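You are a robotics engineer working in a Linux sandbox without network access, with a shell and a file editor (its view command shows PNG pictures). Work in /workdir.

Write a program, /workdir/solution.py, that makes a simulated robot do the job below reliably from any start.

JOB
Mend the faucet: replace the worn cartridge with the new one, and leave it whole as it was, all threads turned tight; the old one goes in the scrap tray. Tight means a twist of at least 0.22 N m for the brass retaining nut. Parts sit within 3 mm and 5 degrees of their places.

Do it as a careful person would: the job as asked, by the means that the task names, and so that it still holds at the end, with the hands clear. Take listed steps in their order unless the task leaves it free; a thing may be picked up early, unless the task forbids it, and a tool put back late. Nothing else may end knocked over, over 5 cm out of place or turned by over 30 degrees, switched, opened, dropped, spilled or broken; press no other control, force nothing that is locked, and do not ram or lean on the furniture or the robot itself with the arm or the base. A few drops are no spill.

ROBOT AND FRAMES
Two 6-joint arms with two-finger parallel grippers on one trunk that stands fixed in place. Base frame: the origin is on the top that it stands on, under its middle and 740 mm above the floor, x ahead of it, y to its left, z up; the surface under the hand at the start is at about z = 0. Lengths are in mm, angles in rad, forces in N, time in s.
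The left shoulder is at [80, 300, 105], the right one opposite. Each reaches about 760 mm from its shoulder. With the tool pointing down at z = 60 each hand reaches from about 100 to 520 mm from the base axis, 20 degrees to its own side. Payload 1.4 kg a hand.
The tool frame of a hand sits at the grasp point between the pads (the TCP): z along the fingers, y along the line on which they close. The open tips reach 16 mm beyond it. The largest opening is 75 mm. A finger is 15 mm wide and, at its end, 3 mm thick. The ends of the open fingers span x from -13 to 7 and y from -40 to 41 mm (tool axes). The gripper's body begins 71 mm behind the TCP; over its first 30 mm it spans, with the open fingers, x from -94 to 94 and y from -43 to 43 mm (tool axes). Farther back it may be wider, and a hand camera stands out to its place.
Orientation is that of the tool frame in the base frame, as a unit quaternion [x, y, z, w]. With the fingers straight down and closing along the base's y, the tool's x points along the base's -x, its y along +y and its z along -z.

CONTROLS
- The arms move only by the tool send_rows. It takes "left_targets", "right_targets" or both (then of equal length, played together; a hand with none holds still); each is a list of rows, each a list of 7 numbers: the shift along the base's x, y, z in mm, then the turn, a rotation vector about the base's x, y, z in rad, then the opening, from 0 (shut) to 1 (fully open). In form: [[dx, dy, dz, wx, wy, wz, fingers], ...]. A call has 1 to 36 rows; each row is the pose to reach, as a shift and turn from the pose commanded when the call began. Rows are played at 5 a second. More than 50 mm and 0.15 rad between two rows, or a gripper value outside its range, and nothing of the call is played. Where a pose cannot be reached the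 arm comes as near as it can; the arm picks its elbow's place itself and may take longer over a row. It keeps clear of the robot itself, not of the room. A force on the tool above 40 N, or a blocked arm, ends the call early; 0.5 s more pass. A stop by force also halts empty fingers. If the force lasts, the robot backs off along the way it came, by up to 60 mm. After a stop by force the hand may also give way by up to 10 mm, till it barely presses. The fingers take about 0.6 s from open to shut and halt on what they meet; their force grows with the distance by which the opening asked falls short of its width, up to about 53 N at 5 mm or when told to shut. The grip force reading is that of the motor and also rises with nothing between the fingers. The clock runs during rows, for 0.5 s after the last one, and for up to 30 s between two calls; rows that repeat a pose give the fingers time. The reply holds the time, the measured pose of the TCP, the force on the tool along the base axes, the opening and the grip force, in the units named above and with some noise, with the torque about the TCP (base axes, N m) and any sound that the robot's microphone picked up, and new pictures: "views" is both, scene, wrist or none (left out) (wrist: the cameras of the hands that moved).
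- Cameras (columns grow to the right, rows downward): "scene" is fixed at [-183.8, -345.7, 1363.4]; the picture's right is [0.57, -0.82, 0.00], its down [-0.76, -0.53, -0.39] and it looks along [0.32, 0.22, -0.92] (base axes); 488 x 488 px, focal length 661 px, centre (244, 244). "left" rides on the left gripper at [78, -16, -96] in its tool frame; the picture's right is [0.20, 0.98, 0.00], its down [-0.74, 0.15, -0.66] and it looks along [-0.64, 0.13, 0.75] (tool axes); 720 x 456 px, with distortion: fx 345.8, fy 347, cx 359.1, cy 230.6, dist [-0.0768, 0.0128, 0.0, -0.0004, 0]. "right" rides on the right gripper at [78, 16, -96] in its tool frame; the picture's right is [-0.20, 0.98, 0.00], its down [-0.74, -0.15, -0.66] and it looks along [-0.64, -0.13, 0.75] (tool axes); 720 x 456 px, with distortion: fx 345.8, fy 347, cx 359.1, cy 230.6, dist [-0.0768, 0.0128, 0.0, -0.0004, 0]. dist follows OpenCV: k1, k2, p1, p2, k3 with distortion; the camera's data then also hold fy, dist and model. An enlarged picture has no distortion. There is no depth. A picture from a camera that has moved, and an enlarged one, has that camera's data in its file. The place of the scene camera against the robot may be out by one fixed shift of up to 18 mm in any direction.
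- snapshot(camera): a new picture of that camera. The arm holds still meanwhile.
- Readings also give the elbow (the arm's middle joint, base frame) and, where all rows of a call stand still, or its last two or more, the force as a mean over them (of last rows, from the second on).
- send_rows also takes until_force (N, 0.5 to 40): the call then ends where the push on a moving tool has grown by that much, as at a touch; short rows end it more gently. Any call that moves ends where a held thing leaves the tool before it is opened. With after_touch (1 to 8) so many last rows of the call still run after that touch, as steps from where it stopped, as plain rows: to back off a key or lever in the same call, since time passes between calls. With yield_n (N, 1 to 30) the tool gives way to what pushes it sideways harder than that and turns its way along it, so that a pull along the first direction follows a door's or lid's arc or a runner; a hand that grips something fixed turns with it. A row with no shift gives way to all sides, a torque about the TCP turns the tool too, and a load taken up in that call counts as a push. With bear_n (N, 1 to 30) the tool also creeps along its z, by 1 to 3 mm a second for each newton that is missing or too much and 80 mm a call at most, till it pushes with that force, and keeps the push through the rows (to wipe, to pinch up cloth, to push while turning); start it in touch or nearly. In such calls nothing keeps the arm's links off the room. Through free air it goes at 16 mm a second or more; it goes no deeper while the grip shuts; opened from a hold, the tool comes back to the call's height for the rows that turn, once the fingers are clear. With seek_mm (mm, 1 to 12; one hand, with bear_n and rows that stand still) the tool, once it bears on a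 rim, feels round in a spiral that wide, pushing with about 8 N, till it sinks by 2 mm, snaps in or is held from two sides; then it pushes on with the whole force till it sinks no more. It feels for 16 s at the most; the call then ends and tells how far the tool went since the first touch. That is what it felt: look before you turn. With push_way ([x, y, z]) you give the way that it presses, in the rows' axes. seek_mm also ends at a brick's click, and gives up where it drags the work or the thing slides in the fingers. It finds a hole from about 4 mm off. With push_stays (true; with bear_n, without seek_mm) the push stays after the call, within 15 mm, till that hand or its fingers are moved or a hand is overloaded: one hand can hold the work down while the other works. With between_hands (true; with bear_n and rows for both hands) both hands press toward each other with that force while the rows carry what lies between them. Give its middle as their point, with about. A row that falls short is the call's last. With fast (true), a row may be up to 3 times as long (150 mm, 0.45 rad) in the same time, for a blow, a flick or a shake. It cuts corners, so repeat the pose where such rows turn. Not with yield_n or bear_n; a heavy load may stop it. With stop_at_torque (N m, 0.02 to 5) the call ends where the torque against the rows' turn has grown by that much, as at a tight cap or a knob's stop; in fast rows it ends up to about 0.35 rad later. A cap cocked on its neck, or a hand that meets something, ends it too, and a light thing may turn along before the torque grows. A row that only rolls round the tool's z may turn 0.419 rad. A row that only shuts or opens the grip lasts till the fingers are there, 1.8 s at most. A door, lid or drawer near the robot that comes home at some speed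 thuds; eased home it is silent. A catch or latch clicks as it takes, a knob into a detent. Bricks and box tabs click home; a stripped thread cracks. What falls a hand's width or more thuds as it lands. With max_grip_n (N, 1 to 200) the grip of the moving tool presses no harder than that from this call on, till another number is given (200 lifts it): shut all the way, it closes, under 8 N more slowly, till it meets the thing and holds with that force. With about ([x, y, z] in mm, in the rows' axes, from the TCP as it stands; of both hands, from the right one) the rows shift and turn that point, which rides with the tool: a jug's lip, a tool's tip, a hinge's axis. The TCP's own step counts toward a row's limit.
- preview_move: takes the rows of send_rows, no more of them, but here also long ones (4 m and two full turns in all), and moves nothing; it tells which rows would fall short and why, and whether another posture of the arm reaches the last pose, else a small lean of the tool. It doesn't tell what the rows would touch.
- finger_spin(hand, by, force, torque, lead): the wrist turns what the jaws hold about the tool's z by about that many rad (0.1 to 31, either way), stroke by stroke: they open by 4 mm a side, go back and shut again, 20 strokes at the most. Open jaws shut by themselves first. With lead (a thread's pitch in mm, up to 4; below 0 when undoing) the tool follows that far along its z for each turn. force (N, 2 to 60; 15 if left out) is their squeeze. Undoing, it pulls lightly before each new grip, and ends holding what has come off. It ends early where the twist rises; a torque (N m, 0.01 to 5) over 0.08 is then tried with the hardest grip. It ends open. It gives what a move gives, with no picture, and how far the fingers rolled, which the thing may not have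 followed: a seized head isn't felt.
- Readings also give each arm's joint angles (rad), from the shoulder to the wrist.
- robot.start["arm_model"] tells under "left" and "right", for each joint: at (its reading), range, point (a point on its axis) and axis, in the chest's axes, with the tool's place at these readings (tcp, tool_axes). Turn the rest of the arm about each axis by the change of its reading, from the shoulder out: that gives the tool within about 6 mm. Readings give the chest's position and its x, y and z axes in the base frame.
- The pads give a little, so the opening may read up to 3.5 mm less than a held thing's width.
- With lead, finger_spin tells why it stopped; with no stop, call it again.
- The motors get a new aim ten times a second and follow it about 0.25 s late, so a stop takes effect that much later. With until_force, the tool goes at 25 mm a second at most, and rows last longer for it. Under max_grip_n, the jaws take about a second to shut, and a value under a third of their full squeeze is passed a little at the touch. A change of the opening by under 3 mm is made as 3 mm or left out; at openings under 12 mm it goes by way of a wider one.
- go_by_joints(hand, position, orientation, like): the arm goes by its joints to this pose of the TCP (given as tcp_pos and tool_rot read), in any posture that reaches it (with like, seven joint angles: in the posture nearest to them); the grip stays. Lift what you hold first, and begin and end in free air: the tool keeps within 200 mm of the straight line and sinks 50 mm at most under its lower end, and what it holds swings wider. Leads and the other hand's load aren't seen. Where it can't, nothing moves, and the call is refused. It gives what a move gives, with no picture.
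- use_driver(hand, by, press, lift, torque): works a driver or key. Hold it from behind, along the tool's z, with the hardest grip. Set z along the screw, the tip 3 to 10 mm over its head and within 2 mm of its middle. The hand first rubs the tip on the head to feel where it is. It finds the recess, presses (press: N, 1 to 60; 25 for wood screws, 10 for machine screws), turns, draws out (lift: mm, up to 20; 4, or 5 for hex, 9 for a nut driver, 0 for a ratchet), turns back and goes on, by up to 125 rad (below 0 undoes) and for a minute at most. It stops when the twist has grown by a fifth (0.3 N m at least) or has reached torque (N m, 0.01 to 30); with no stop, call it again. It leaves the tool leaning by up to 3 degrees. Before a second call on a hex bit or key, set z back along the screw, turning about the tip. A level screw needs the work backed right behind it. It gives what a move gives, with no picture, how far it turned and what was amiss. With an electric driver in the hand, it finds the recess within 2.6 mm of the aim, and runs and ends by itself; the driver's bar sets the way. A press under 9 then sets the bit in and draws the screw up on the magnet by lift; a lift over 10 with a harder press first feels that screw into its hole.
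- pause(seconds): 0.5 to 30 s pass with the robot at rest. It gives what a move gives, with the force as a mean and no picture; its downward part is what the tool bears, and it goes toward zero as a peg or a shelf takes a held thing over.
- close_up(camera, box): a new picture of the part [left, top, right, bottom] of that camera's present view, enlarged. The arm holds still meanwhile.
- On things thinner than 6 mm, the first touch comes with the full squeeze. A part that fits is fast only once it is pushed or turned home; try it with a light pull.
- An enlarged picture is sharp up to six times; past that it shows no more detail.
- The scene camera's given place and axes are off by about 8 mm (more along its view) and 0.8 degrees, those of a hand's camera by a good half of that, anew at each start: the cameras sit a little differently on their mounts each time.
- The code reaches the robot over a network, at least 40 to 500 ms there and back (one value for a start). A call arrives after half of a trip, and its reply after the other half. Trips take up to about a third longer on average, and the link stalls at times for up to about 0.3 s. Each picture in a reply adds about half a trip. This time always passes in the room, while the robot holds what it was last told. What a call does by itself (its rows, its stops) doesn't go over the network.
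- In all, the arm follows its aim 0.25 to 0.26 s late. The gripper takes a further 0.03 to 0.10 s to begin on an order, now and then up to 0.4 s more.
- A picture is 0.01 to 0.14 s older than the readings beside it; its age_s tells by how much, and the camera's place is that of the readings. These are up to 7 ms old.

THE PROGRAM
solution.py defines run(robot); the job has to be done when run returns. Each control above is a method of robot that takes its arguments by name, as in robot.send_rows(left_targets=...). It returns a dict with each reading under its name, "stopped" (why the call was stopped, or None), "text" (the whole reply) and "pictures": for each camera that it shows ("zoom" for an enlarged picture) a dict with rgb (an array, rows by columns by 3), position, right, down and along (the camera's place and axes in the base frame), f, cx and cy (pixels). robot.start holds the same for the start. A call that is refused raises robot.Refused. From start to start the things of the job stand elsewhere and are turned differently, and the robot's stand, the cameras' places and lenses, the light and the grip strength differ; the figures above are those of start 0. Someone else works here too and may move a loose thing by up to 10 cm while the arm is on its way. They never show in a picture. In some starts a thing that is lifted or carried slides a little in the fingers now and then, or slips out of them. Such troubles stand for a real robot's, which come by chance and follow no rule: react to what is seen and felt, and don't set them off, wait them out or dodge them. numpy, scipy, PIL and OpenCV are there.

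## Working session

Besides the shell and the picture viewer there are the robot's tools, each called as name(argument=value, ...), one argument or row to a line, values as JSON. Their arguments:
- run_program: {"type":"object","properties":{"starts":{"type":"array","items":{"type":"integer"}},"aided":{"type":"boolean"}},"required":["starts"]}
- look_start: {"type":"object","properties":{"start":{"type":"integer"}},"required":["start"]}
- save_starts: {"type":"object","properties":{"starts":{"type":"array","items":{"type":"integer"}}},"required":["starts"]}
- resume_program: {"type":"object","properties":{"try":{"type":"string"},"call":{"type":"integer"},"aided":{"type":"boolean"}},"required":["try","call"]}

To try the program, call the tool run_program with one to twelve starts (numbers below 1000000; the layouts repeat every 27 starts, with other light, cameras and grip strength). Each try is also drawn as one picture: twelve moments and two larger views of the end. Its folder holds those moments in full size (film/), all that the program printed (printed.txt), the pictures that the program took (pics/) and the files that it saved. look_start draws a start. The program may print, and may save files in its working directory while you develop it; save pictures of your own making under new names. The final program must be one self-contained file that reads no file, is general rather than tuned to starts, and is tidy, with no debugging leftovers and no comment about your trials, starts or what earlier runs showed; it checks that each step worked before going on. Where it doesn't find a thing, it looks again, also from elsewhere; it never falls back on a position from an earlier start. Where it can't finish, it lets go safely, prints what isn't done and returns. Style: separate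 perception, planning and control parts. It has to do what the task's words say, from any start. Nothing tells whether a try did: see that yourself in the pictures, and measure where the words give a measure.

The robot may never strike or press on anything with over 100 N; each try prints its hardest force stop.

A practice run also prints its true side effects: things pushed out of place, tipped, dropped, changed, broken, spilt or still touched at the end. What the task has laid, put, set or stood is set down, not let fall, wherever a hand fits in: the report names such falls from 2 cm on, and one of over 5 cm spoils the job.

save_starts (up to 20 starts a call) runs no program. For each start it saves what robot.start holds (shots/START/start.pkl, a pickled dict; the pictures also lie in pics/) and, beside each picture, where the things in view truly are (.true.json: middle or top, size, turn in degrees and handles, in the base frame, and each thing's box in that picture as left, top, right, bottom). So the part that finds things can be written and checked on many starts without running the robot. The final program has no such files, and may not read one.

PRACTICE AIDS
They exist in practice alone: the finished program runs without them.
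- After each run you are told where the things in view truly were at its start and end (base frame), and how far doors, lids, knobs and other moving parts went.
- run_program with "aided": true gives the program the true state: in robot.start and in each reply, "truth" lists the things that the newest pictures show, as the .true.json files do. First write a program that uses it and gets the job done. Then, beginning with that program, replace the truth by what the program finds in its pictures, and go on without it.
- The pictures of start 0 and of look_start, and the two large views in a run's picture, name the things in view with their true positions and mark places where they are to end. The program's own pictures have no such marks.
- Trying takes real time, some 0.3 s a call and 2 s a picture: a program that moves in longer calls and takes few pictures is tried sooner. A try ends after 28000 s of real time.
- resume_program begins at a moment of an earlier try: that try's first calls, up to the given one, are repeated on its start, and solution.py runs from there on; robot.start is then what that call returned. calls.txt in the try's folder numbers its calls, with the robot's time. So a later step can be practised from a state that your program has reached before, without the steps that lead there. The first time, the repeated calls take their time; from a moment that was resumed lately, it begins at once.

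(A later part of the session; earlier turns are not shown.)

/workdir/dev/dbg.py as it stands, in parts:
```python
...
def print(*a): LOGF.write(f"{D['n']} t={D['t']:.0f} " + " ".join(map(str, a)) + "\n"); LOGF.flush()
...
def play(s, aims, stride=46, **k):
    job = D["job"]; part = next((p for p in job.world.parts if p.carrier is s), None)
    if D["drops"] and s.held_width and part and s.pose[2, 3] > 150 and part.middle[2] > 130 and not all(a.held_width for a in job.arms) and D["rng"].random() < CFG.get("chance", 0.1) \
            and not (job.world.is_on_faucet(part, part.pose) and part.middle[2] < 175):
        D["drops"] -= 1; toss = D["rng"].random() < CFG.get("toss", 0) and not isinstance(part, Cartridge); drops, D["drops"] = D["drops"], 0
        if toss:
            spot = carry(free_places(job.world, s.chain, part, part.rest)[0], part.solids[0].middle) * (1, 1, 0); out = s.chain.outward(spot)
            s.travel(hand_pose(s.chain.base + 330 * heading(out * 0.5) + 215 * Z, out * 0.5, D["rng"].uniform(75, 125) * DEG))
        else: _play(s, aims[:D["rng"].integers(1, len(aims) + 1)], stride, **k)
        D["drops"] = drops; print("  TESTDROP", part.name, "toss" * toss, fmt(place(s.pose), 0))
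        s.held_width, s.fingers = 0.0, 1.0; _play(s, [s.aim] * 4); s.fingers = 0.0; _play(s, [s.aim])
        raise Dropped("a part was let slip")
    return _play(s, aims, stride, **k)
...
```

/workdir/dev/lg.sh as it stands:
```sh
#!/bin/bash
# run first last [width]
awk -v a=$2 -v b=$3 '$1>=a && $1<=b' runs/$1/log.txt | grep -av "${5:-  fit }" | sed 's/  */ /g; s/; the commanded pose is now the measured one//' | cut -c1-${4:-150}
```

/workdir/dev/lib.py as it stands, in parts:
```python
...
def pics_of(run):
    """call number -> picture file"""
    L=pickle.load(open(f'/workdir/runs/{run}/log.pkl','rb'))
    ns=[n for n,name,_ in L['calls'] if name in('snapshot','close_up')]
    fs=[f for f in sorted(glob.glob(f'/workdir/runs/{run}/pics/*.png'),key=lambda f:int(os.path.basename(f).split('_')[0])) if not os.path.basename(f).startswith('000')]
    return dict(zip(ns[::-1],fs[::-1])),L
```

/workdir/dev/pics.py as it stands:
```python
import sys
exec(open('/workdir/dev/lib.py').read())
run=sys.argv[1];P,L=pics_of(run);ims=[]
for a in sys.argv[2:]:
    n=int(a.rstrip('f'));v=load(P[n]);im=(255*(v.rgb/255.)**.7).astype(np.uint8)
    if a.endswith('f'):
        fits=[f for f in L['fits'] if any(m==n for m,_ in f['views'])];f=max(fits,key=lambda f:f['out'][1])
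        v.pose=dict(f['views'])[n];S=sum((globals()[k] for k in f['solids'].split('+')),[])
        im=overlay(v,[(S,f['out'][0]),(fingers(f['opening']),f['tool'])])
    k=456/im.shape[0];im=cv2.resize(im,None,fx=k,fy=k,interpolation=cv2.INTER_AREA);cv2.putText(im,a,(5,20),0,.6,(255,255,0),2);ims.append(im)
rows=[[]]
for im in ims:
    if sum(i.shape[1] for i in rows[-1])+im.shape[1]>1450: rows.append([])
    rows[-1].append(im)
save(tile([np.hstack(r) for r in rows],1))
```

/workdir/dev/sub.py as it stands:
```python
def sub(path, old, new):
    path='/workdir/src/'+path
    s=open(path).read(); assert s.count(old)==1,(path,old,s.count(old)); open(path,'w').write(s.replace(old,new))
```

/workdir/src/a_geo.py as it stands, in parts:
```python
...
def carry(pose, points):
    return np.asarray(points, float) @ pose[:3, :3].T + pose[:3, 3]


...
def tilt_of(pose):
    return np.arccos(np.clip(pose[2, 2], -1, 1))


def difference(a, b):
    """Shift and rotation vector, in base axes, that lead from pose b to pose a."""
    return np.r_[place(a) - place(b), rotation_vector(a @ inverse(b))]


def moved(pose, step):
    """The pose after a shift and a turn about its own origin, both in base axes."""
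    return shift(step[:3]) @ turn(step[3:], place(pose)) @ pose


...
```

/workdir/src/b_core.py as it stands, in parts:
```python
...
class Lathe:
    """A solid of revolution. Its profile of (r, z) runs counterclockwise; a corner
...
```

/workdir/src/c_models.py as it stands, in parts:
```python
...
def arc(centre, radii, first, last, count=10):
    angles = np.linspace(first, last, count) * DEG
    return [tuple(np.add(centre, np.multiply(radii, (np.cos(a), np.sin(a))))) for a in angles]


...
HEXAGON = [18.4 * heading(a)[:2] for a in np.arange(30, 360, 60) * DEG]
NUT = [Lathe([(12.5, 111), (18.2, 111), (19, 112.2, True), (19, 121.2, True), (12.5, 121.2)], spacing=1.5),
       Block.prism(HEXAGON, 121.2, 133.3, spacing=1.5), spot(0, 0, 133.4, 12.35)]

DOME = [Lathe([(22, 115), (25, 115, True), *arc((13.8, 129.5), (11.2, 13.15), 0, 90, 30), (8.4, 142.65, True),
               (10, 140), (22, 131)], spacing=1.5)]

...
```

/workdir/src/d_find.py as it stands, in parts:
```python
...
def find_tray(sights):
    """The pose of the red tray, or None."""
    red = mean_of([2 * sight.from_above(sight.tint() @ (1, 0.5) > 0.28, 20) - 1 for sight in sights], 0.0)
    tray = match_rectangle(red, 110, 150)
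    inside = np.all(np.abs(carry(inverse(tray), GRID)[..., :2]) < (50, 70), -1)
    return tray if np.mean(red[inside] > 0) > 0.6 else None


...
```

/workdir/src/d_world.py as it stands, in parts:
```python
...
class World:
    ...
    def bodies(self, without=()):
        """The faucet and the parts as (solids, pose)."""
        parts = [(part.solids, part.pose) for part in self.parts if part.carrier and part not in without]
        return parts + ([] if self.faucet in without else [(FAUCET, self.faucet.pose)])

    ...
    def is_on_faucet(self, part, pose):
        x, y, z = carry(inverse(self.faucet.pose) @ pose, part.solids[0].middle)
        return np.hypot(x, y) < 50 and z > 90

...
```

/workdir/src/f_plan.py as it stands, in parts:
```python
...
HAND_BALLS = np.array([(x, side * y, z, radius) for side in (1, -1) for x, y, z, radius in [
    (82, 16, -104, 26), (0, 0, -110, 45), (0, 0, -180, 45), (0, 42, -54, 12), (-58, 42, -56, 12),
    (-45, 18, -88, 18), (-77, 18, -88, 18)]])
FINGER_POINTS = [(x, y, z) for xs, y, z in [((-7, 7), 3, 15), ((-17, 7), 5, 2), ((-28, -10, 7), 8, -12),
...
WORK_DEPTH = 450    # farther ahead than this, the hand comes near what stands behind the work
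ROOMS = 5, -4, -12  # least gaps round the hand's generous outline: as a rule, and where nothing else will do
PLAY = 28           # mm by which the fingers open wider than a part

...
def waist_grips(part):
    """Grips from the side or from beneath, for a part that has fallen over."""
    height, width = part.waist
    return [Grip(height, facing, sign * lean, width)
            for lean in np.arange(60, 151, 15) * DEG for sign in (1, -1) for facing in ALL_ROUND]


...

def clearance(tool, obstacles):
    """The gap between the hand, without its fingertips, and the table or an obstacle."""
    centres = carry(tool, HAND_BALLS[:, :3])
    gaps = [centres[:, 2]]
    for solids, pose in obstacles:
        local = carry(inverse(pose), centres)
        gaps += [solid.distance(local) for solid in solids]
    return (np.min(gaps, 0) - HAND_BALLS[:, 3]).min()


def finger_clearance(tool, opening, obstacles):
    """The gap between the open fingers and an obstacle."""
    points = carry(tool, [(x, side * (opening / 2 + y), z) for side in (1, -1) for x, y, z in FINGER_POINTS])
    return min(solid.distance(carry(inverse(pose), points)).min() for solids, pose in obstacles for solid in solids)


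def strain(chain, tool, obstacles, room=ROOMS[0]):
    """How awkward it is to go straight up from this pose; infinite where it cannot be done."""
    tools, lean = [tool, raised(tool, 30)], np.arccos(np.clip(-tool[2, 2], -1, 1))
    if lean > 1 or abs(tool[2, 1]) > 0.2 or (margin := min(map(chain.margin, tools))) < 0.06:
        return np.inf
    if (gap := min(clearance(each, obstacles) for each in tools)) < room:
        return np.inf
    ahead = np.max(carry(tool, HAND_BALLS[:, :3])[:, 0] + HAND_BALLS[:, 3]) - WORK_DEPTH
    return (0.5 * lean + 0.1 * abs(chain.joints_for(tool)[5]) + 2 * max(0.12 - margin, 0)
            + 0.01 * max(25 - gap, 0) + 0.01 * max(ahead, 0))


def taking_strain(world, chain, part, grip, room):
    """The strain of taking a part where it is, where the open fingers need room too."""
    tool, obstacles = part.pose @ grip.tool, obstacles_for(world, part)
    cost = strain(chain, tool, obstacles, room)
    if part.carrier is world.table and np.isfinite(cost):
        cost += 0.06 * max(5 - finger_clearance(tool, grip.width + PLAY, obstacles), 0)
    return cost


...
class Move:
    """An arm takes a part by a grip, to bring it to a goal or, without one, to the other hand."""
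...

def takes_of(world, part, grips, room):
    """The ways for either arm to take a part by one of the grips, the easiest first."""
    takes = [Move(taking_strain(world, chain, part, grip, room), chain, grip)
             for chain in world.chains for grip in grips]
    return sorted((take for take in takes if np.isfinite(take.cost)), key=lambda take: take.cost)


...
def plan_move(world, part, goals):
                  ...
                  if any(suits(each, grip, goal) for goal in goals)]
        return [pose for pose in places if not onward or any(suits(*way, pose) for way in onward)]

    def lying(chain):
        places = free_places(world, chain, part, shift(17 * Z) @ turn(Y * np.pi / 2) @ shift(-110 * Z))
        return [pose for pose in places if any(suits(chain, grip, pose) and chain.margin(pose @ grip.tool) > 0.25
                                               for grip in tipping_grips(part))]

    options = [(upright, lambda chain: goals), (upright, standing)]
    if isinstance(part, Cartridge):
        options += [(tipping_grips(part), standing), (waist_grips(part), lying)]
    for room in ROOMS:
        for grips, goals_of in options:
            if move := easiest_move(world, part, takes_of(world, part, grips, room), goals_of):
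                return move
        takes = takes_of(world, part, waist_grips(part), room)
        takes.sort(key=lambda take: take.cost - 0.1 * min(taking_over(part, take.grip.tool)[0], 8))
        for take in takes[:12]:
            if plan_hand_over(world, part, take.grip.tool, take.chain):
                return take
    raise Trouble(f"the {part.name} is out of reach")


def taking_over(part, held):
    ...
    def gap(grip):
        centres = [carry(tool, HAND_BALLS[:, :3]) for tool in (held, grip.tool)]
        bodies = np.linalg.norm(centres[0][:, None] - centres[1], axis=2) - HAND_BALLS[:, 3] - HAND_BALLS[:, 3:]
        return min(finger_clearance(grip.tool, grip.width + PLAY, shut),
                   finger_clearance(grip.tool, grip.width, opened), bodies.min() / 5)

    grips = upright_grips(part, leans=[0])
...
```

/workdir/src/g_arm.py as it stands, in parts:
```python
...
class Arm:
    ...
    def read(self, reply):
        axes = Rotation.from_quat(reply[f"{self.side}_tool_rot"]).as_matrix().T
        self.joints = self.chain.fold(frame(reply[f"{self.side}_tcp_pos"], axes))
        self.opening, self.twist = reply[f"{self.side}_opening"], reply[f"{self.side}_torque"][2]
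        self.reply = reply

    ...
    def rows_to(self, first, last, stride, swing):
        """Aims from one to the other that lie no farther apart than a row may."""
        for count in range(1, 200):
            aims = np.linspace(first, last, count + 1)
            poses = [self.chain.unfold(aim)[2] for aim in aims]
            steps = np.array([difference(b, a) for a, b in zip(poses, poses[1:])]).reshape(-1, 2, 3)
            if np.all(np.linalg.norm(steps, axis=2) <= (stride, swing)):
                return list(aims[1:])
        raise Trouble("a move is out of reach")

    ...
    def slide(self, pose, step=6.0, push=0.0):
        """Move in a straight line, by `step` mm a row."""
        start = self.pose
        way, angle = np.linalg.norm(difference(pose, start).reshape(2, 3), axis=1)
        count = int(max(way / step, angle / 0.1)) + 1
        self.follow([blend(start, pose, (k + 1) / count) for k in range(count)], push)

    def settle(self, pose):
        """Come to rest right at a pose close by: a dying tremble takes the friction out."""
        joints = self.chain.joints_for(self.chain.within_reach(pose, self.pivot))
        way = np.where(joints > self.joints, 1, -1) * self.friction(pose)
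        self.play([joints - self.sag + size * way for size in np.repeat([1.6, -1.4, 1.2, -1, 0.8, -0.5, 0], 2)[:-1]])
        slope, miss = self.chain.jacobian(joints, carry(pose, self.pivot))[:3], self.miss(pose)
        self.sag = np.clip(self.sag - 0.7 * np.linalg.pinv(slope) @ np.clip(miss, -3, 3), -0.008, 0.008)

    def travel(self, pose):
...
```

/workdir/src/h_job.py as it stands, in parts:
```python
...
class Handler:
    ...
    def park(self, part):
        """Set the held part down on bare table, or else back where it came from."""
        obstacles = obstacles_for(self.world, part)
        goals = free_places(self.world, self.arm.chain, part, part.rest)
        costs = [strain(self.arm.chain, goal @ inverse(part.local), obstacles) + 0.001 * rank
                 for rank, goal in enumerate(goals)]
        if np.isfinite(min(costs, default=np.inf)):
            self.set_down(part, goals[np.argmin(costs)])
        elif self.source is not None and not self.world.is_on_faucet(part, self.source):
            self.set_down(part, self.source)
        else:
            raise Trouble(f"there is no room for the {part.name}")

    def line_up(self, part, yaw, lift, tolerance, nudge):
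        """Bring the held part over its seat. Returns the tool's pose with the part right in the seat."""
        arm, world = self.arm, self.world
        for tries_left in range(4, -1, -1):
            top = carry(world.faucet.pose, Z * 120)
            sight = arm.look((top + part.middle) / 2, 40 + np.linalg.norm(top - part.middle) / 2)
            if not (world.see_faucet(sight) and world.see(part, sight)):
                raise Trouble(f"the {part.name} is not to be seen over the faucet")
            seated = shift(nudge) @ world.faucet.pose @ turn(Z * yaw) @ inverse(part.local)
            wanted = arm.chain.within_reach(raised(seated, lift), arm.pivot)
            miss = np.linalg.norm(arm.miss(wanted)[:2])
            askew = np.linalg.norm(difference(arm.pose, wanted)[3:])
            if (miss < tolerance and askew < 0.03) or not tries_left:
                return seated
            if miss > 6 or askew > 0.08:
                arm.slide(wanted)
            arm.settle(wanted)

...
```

```bash
cd /workdir; cat dev/mock.py; cat dev/mocks.sh
```

```text
import sys
exec(open('/workdir/dev/lib.py').read())
class Refused(Exception): pass
class Mock:
    Refused=Refused
    def __init__(s,n,seed=0):
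        s.start=start(n);s.T=T=truth_of(n);s.F=F=T['F'];s.rng=rng=np.random.default_rng(n+seed*100);s.t=0;s.calls=0;s.pics=0;s.mingap=(1e9,'')
        s.c={h:Chain(s.start['arm_model'][h],shift([0,0,105])) for h in('left','right')}
        s.cmd={h:tool_of(s.start,h) for h in s.c};s.q={h:s.c[h].fold(s.cmd[h]) for h in s.c};s.open={h:75. for h in s.c};s.held={h:None for h in s.c};s.tw=0
        s.mount={h:inverse(s.cmd[h])@View(s.start['pictures'][h]).given for h in s.c}
        c=T['new cartridge'];a=rng.uniform(0,6.28)
        C=shift(c['centre'])@turn(Z*a)@turn(Y*c['tilt']*DEG)@shift(-Z*116.5)
        s.P=dict(lever=F.copy(),dome=F.copy(),nut=F@turn(Z*rng.uniform(0,6)),worn=F.copy(),new=C);s.spin=rng.uniform(0,6.28)
        s.K=dict(lever=Lever,dome=Dome,nut=Nut,worn=Cartridge,new=Cartridge);s.turns=4.;s.snapped={'lever','dome','worn'}
        t=T['scrap tray'];s.tray=shift(np.array(t['centre'])*[1,1,0])@turn(Z*t['yaw']*DEG)
        s.seed=seed;s.first=C;s.n=n;s.rows=0;s.slips=sorted(rng.integers(5,420,3 if seed else 0));s.moves=list(rng.integers(3,12,1 if seed else 0));s.events=[];s.far=0;s.armgap=999
    def land(s,n,near,far,fall):
        K=s.K[n];p=K(n,None);rng=s.rng
        for _ in range(300):
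            xy=(near+rng.uniform(0,far)*heading(rng.uniform(0,6.3)))*(1,1,0);f=carry(inverse(s.F),xy);d=SLAB.distance(f+15*Z);far+=.5
            if np.hypot(*f[:2])<56 or abs(d)<20 and d>-14.9 or -20<max(abs(f[0]+70)-120,abs(f[1]-40)-90)<22 or xy[0]<110 or xy[0]>450 or abs(xy[1])>500 or min(np.linalg.norm(xy-c.base) for c in s.c.values())<130: continue
            if any(np.linalg.norm((carry(s.P[m],s.K[m].solids[0].middle)-xy)[:2])<48 for m in s.P if m!=n): continue
            break
        g=30*(d<0);i=rng.integers(0 if K is not Cartridge else 1,len(K.falls)+1) if fall else 0;a=rng.uniform(0,6.3)
        if i==0: s.P[n]=shift(xy+g*Z)@turn(Z*a)@K.rest
        else:
            L=K.solids[0];h=L.top-L.middle[2] if K.falls[i-1]==180 else L.radius
            s.P[n]=shift(xy+(g+h)*Z)@turn(Z*a)@turn(Y*K.falls[i-1]*DEG)@(np.eye(4) if K is Lever else turn(Z*rng.uniform(0,6)))@shift(-L.middle)
        s.snapped.discard(n);s.events.append(f"{n}{'' if i==0 else K.falls[i-1]}@{xy[0]:.0f},{xy[1]:.0f},{g}");G.append('<'+s.events[-1]+'>')
    def taken(s):
        if os.path.exists(f'dev/taken/{s.n}.npy'): return np.load(f'dev/taken/{s.n}.npy')
        m=np.zeros(GRID.shape[:2],bool)
        def rect(p,a,b): m[np.all(np.abs(carry(inverse(p),GRID)[...,:2])<(a/2+10,b/2+10),-1)]=True
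        rect(s.tray,110,150);rect(s.F@shift([-70,40,0]),260,200);rect(s.first@shift(Z*116)*np.array([[0,0,0,1]]*4)+np.diag([1,1,1,0]),80,80)
        for k,a,b in(('spare part board',90,90),('leaflet',420,193)):
            if k in s.T: rect(shift(s.T[k]['centre'])@turn(Z*s.T[k]['yaw']*DEG),a,b)
        m|=(GRID[...,1]>490)|(GRID[...,1]<-550)|(GRID[...,0]<100)
        return m
    def reply(s,stopped=None,text=''):
        r=dict(t=s.t,stopped=stopped,text=text,pictures={})
        for h,c in s.c.items():
            p=c.unfold(s.q[h])[2];r[h+'_tcp_pos']=place(p);r[h+'_tool_rot']=Rotation.from_matrix(p[:3,:3]).as_quat();r[h+'_opening']=s.open[h];r[h+'_torque']=[0,0,s.tw];r[h+'_joint angles']=[0]*7;r[h+'_ft_force']=[0]*3;r[h+'_gripper_force']=0
        return r
    def tool(s,h): return s.c[h].unfold(s.q[h])[2]
    def go_by_joints(s,hand,position,orientation,like):
        s.cmd[hand]=frame(position,Rotation.from_quat(orientation).as_matrix().T);s.q[hand]=s.c[hand].fold(s.cmd[hand]);s.calls+=1;s.t+=1;return s.reply()
    def send_rows(s,views,fast=False,stop_at_torque=None,**k):
        (key,rows),=k.items();h=key.split('_')[0];c=s.c[h];o=s.cmd[h];s.calls+=1;s.t+=.9;text='';assert len(rows)<=36;prev=o
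        for row in rows:
            s.t+=.2;s.cmd[h]=p=moved(o,np.array(row[:6]));d=difference(p,prev);prev=p
            assert np.linalg.norm(d[:3])<=50*(1+2*fast) and np.linalg.norm(d[3:])<=.15*(1+2*fast),d
            a=c.fold(p)+np.array([0,-1,-2.5,0,0,0])*1e-3;assert np.isfinite(a).all()
            old=s.tool(h);s.q[h]=np.clip(s.q[h],a-Arm.FRICTION-300*Arm.FRICTION_PER_MM,a+Arm.FRICTION+300*Arm.FRICTION_PER_MM);tool=s.tool(h);s.tw=0
            if row[6]>0 and s.held[h]:
                n=s.held[h][0];s.held[h]=None
                if n=='nut' and s.turns<=0 and np.linalg.norm(place(inverse(s.F)@s.P[n]))<9: s.P[n]=raised(s.F@turn(Z*yaw_of(inverse(s.F)@s.P[n])),6)
            if row[6]>0: s.open[h]=row[6]*75
            elif not s.held[h]:
                s.open[h]=0;s.t+=.6
                for n in s.P:
                    x=carry(inverse(s.P[n])@tool,PAD);K=s.K[n]
                    top=(inverse(s.P[n])@tool)[2,2]<-.55
                    if np.hypot(*x[:2])<5 and (K.tips+2<x[2]<K.tips+12 if top else abs(x[2]-K.waist[0])<5):
                        s.held[h]=(n,inverse(tool)@s.P[n]);s.open[h]=K.width if top else K.waist[1]
                        if n=='nut' and top:
                            e=wrap(facing_of(inverse(s.P[n])@tool)-np.pi/6,np.pi/3)
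                            if abs(e)>.2: print('   nut gripped off flats',e);s.open[h]=36
                        break
            if s.held[h] and np.linalg.norm(place(tool)-place(old))>3 and not(s.held[h][0]=='nut' and s.turns>0 and np.linalg.norm(place(inverse(s.F)@s.P['nut']))<9) and not all(s.held.values()):
                s.rows+=1
                if s.slips and s.rows>=s.slips[0]:
                    s.slips.pop(0);n=s.held[h][0];s.held[h]=None;s.open[h]=0;s.land(n,place(tool),60,True);s.cmd[h]=tool
                    return s.reply('the held thing left the tool')
            if s.held[h]:
                n,g=s.held[h];K=s.K[n];new=tool@g;L=inverse(s.F)@new;L0=inverse(s.F)@s.P[n];dz=0;stop=False;da=wrap(yaw_of(L)-yaw_of(L0));cut=0
                on=np.hypot(*carry(L0,Z*125)[:2])<8 and L[2,3]<K.gates[0]-7 and tilt_of(L)<.5
                if on:
                    lift=carry(L,Z*125)[2]-125
                    if n=='nut':
                        if s.turns>0 or(lift<6.5 and da<-.05):
                            s.turns=max(s.turns-da/2/np.pi,0);dz=6-1.5*s.turns-lift if s.turns>0 else 0
                            if s.turns>4.0001: cut=(s.turns-4)*2*np.pi;s.turns=4.
                        else: dz=max(6-lift,0)
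                    else:
                        if n=='new':
                            s.spin+=da
                            if n not in s.snapped and abs(wrap(s.spin))<6*DEG and lift<3: s.snapped.add(n)
                            if n in s.snapped and wrap(s.spin)>4*DEG: cut=4*DEG-wrap(s.spin);s.spin=4*DEG
                        elif lift<-20 and n not in s.snapped: s.snapped.add(n);text='heard: snap'
                        if lift>6: s.snapped.discard(n)
                        dz=max((0 if n in s.snapped else K.landing)-lift,0)
                else:
                    low=min(carry(new,[[0,0,-K.rest[2,3]],[0,0,110] if K is Cartridge else [0,0,150]])[:,2]-[0 if tilt_of(new)<.5 else 17,17 if K is Cartridge else -99]) if n!='lever' else carry(new,[0,-18,144])[2]
                    if tilt_of(new)>.5 and K is not Cartridge: low=carry(new,K.solids[0].middle)[2]-10
                    dz=max((4 if np.linalg.norm(place(new)[:2]-place(s.tray)[:2])<80 else 0)-low,0)
                if dz or cut:
                    if on: tool=s.F@raised(turn(Z*(yaw_of(L)+cut)),lift+dz)@inverse(g) if np.isfinite(c.fold(s.F@raised(turn(Z*(yaw_of(L)+cut)),lift+dz)@inverse(g))).all() else tool
                    else: tool=raised(tool,dz)
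                    s.q[h]=c.fold(tool);s.tw=8*cut
                s.P[n]=tool@g
                if stop_at_torque and abs(s.tw)>stop_at_torque: s.cmd[h]=tool;return s.reply('the torque grew')
            obs=[([NOZZLE]+FAUCET,s.F),([POLE],HOME)]+[(s.K[n].solids,s.P[n]) for n in s.P]
            g=clearance(s.tool(h),obs)
            B=[carry(s.tool(k),HAND_BALLS[:,:3]) for k in s.c];s.far=max(s.far,round((B[1][:,0]+HAND_BALLS[:,3]).max()) if s.calls>20 and s.tool('right')[1,3]<-330 else 0)
            s.armgap=min(s.armgap,round((np.linalg.norm(B[0][:,None]-B[1],axis=2)-HAND_BALLS[:,3]-HAND_BALLS[:,3:]).min()))
            if g<s.mingap[0]: s.mingap=(round(g,1),STEP[0])
        return s.reply(text=text)
    def snapshot(s,camera):
        s.pics+=1;s.t+=.6;p=s.tool(camera)@s.mount[camera];d=dict(s.start['pictures'][camera]);d.update(position=place(p),right=p[:3,0],down=p[:3,1],along=p[:3,2]);return dict(pictures={camera:d})
    def close_up(s,camera,box): return dict(pictures=dict(zoom=s.snapshot(camera)['pictures'][camera]))
STEP=['']
def fake_locate(self,solids,guesses,reach,depth,spread,others=(),tries=3):
    if SLAB in solids: return M.F,.8
    g=guesses[0];mid=middle_of(solids)
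    d,n=min((np.linalg.norm(carry(M.P[n],mid)-carry(g,mid)),n) for n in M.P if M.K[n].solids is solids)
    if d>reach+depth+8 or M.P[n][:3,2]@g[:3,2]<.8: return g,.1
    p=M.P[n]
    if n=='nut': e=yaw_of(inverse(p)@g);p=p@turn(Z*(e-wrap(e,np.pi/3)))
    elif n!='lever': p=p@turn(Z*yaw_of(inverse(p)@g))
    return p,.8
Sight.locate=fake_locate;HandCamera.calibrate=lambda *a:None
find_faucet=lambda sights,solids:(M.F,.8,sights[4]);find_tray=lambda sights:M.tray;clutter=lambda s:M.taken();blue_cells=lambda g:np.linalg.norm((GRID-place(M.P['new']@shift(Z*100)))[...,:2],axis=2)<20
def key(part): return part.name.split()[0]
def suspects(self,part,sight,earlier):
    p=carry(M.P[key(part)],part.solids[0].middle);v=sight.views[0];u=v.project(p)
    return [p] if v.shows(u,25) and sight.open_pixels()[int(u[1]),int(u[0])] else []
World.suspects=suspects
def identify(self,part,sight,point):
    p=M.P[key(part)]
    if part.name in('lever','nut'): return p,.8
    return max((p@turn(Z*a) for a in np.arange(0,6.28,.03)),key=lambda q:-q[2,0]),.8
World.identify=identify
_pick=Handler.pick
def pick(self,part,grip):
    M.picks=getattr(M,'picks',0)+1
    if M.moves and M.picks>=M.moves[0] and part.middle[2]<70: M.moves.pop();M.land(key(part),part.middle,100,False)
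    return _pick(self,part,grip)
Handler.pick=pick
_att=Job.attempt
def att(self,step):
    STEP[0]=[n for n,_ in self.steps()][att.i];att.i+=1;return _att(self,step)
Job.attempt=att
_print=print
def print(*a,**k):
    if not str(a[0]).startswith(('Done','Trouble: a part slipped')) and 'not where it was' not in a[0]: _print('  ',STEP[0],':',*a,**k)
_grasp=Handler.grasp
def grasp(self,part,grip,**k):
    G.append(f"{self.arm.side[0]}{part.name[0]}{round(np.arccos(np.clip(-grip.tool[2,2],-1,1))/DEG)}"+('H' if k else ''));return _grasp(self,part,grip,**k)
Handler.grasp=grasp
_sd=Handler.set_down
def sd(self,part,goal):
    p=carry(goal,part.solids[0].middle);G.append(f"({p[0]:.0f},{p[1]:.0f})");return _sd(self,part,goal)
Handler.set_down=sd
if __name__=='__main__':
  for n in map(int,sys.argv[2:]):
    M=Mock(n,int(sys.argv[1]));att.i=0;G=[];t=time.time();run(M)
    ok=M.turns>3.9 and len(M.snapped)==3 and np.linalg.norm((carry(M.P['worn'],Z*100)-place(M.tray))[:2])<80
    _print(n,'OK' if ok else 'FAIL','%.0fs'%(time.time()-t),'t=%.0f'%M.t,float(M.mingap[0]),M.far,M.armgap,' '.join(G),flush=True)
cd /workdir;export OMP_NUM_THREADS=1 OPENBLAS_NUM_THREADS=1;(python3 dev/mock.py $1 $(seq 0 13) > /tmp/m1.txt 2>&1 &  python3 dev/mock.py $1 $(seq 14 26) > /tmp/m2.txt 2>&1; wait); cat /tmp/m1.txt /tmp/m2.txt | uniq | cut -c1-${2:-200}
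```

```bash
cd /workdir; python3 - <<'EOF'
exec(open('/workdir/dev/sub.py').read())
# ---- tray
sub('d_find.py',"np.mean(red[inside] > 0) > 0.6","np.mean(red[inside]) > 0.4")
# ---- hand outline
sub('f_plan.py',"""    (-45, 18, -88, 18), (-77, 18, -88, 18)]])""","""    (-45, 18, -88, 18), (-77, 18, -88, 18), (-92, 30, -73, 3), (92, 35, -84, 3)]])""")
sub('f_plan.py',"""ROOMS = 5, -4, -12  # least gaps round the hand's generous outline: as a rule, and where nothing else will do
""","""SLACKS = 0, 9, 17   # mm by which the hand's generous balls are shrunk: as a rule, and where nothing else will do
""")
sub('f_plan.py',"def clearance(tool, obstacles):","def clearance(tool, obstacles, slack=0):")
sub('f_plan.py',"(np.min(gaps, 0) - HAND_BALLS[:, 3]).min()","(np.min(gaps, 0) - np.maximum(HAND_BALLS[:, 3] - slack, 0)).min()")
sub('f_plan.py',"def strain(chain, tool, obstacles, room=ROOMS[0]):","def strain(chain, tool, obstacles, slack=0):")
sub('f_plan.py',"min(clearance(each, obstacles) for each in tools)) < room:","min(clearance(each, obstacles, slack) for each in tools)) < 5:")
sub('f_plan.py',"def taking_strain(world, chain, part, grip, room):","def taking_strain(world, chain, part, grip, slack):")
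sub('f_plan.py',"    cost = strain(chain, tool, obstacles, room)\n","    cost = strain(chain, tool, obstacles, slack)\n")
sub('f_plan.py','''def takes_of(world, part, grips, room):
    """The ways for either arm to take a part by one of the grips, the easiest first."""
    takes = [Move(taking_strain(world, chain, part, grip, room), chain, grip)
             for chain in world.chains for grip in grips]
''','''def takes_of(world, part, grips, slack):
    """The ways for either arm to take a part by one of the grips, the easiest first.
    A grip like one that has failed comes late, and is left out once it has failed twice."""
    takes = []
    for grip in grips:
        failures = sum(are_alike(part.pose @ grip.tool, tool) for tool in part.tried)
        if failures < 2:
            takes += [Move(taking_strain(world, chain, part, grip, slack) + failures, chain, grip)
                      for chain in world.chains]
''')
sub('a_geo.py','''def moved(pose, step):''','''def gaps_between(a, b):
    """The distance and the angle between two poses."""
    return np.linalg.norm(difference(a, b).reshape(2, 3), axis=1)


def are_alike(a, b):
    return np.all(gaps_between(a, b) < (25, 0.4))


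def moved(pose, step):''')
sub('g_arm.py',"""            steps = np.array([difference(b, a) for a, b in zip(poses, poses[1:])]).reshape(-1, 2, 3)
            if np.all(np.linalg.norm(steps, axis=2) <= (stride, swing)):
""","""            if all(np.all(gaps_between(a, b) <= (stride, swing)) for a, b in zip(poses, poses[1:])):
""")
sub('g_arm.py',"np.linalg.norm(difference(pose, start).reshape(2, 3), axis=1)","gaps_between(pose, start)")
sub('h_job.py',"askew = np.linalg.norm(difference(arm.pose, wanted)[3:])","askew = gaps_between(arm.pose, wanted)[1]")
sub('f_plan.py','''    options = [(upright, lambda chain: goals), (upright, standing)]
''','''    options = [(upright, lambda chain: goals), (upright, standing)] if tilt_of(part.pose) < 1.2 else []
''')
sub('f_plan.py',"    for room in ROOMS:","    for slack in SLACKS:")
sub('f_plan.py',"takes_of(world, part, grips, room), goals_of)","takes_of(world, part, grips, slack), goals_of)")
sub('f_plan.py',"waist_grips(part), room)","waist_grips(part), slack)")
sub('f_plan.py','''        return min(finger_clearance(grip.tool, grip.width + PLAY, shut),
                   finger_clearance(grip.tool, grip.width, opened), bodies.min() / 5)
''','''        return min(finger_clearance(grip.tool, grip.width + PLAY, shut),
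                   finger_clearance(grip.tool, grip.width, shut + opened), bodies.min() / 5)
''')
sub('g_arm.py',"""        self.sag = np.clip(self.sag - 0.7 * np.linalg.pinv(slope) @ np.clip(miss, -3, 3), -0.008, 0.008)
""","""        if np.linalg.norm(miss) < 5:
            self.sag = np.clip(self.sag - 0.7 * np.linalg.pinv(slope) @ np.clip(miss, -3, 3), -0.008, 0.008)
""")
sub('h_job.py',"""        elif self.source is not None and not self.world.is_on_faucet(part, self.source):""","""        elif self.source is not None:""")
# ---- models
sub('c_models.py','''DOME = [Lathe([(22, 115), (25, 115, True), *arc((13.8, 129.5), (11.2, 13.15), 0, 90, 30), (8.4, 142.65, True),
               (10, 140), (22, 131)], spacing=1.5)]''','''DOME = [Lathe([(22.6, 115, True), (25, 115, True), *arc((13.8, 129.5), (11.2, 13.15), 0, 90, 30),
               (8.4, 142.65, True), (8.4, 140), (21, 131.2, True)], spacing=1.5)]''')
sub('c_models.py',"NUT = [Lathe([(12.5, 111), (18.2, 111),","NUT = [Lathe([(12.35, 111, True), (18.2, 111),")
EOF
sed -i 's/uniform(75, 125)/uniform(75, 112)/; s/s.chain.base + 330 \* heading(out \* 0.5) + 215 \* Z/s.chain.base + 290 * heading(out * 0.5) + 215 * Z/' dev/dbg.py
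grep -a "TESTDROP\|slipped" runs/032_start*/log.txt | cut -c1-120
cat > dev/t46.py <<'EOF'
exec(open('/workdir/dev/off.py').read())
run='032_start35';P,L=pics_of(run);ims=[]
for f in L['fits']:
    if f['solids']=='LEVER' and f['out'][0][2,2]<-.8 and f['out'][1]>.5: print([n for n,_ in f['views']],round(f['out'][1],2),carry(f['out'][0],Z*155),[t['centre'] for t in f['truth'] if 'lever' in t['name']])
EOF
python3 dev/t46.py
```

```text
runs/032_start29/log.txt:167 t=283   TESTDROP worn cartridge  [282 513 225]
runs/032_start29/log.txt:194 t=320   TESTDROP new cartridge  [206 1 193]
runs/032_start31/log.txt:61 t=115 Trouble: a part slipped from the fingers.
runs/032_start33/log.txt:135 t=271   TESTDROP dome  [335 -166 85]
runs/032_start33/log.txt:173 t=359   TESTDROP dome  [387 -177 183]
runs/032_start35/log.txt:73 t=113 Trouble: a part slipped from the fingers.
runs/032_start35/log.txt:175 t=284 Trouble: a part slipped from the fingers.
runs/032_start39/log.txt:147 t=291 Trouble: a part slipped from the fingers.
runs/032_start40/log.txt:86 t=158 Trouble: a part slipped from the fingers.
runs/032_start40/log.txt:141 t=264 Trouble: a part slipped from the fingers.
runs/032_start40/log.txt:256 t=491 Trouble: a part slipped from the fingers.
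runs/032_start43/log.txt:255 t=431   TESTDROP nut toss [380 -235 212]
runs/032_start46/log.txt:77 t=158   TESTDROP lever  [185 512 54]
runs/032_start47/log.txt:85 t=144 Trouble: a part slipped from the fingers.
runs/032_start47/log.txt:255 t=412 Trouble: a part slipped from the fingers.
[82, 83] 0.68 [196.94  41.26  54.96] [[86.0, 47.0, 11.0]]
[459, 460] 0.78 [198.07  41.08  52.62] [[86.0, 47.0, 11.0]]
[466, 467] 0.65 [198.19  41.68  49.88] [[86.0, 47.0, 11.0]]
[484, 485] 0.67 [197.77  42.36  55.16] [[86.0, 47.0, 11.0]]
[501, 502] 0.67 [198.53  41.62  50.27] [[86.0, 47.0, 11.0]]
```

```bash
cd /workdir; bash dev/lg.sh 032_start35 66 88 170; rm -f v.png; python3 dev/pics.py 032_start35 76 78 80 83f
```

```text
68 t=104 see lever True [206.9 36.8 163.1] tilt 0 T [178.0, 57.0, 155.0] yaw -128.0 tilt 0 z [144.0, 167.0]
69 t=107 settle [0.1 1.0 -1.3 0.2 -0.0 0.0] sag [-1.0 1.3 2.1 0.9 0.6 -0.1]
70 t=108 shut 34.6 35.0 50.8
70 t=108 lift_off take lever
71 t=110 ! send_rows heard: pop
71 t=110 slide z=185.3 push 0 [0.0 -0.4 -14.4 2.3 1.1 -0.0] f [-0 1 -4]
72 t=111 slide z=185.3 push 8 [0.9 -0.3 12.5 -2.4 -1.3 0.1] f [-0 1 -3]
72 t=111 set_down lever [220 489 15]
73 t=113 ! send_rows heard: thud | stopped in row 4 (left hand): the held thing left the tool
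73 t=113 Trouble: a part slipped from the fingers.
75 t=115 search left lever
78 t=120 travel left [242 150 220] [1.0 0.9 1.2 0.3 -0.3 -0.1]
79 t=120 suspects T [86.0, 47.0, 11.0] yaw 57.0 tilt 179 z [-1.0, 24.0]
80 t=122 travel left [180 98 223] [-1.6 1.7 -1.2 -0.2 0.3 -0.2]
81 t=122 suspects [186 61 48] [158 81 18] [117 43 18] [120 9 18] [207 37 171] T [86.0, 47.0, 11.0] yaw 57.0 tilt 179 z [-1.0, 24.0]
83 t=122 identify 0.69 [204 46 60] tilt 9 T [86.0, 47.0, 11.0] yaw 57.0 tilt 179 z [-1.0, 24.0]
83 t=122 Done: take the lever off.
83 t=122 pick left dome lean 4 at [207 37 129] tilt 0
84 t=130 travel left [207 37 184] [-0.9 1.6 0.0 0.1 0.1 -0.3]
86 t=130 see dome True [207.4 37.6 128.6] tilt 0 T [204.0, 36.0, 129.0] yaw -128.0 tilt 0 z [115.0, 143.0]Traceback (most recent call last):
  File "/workdir/dev/pics.py", line 5, in <module>
    n=int(a.rstrip('f'));v=load(P[n]);im=(255*(v.rgb/255.)**.7).astype(np.uint8)
                                ~^^^
KeyError: 76
```

View /workdir/v.png

```text
The path /workdir/v.png does not exist. Please provide a valid path.
```

```bash
cd /workdir; rm -f v.png; python3 dev/pics.py 032_start35 79 81 83f
```

```text
(no output)
```

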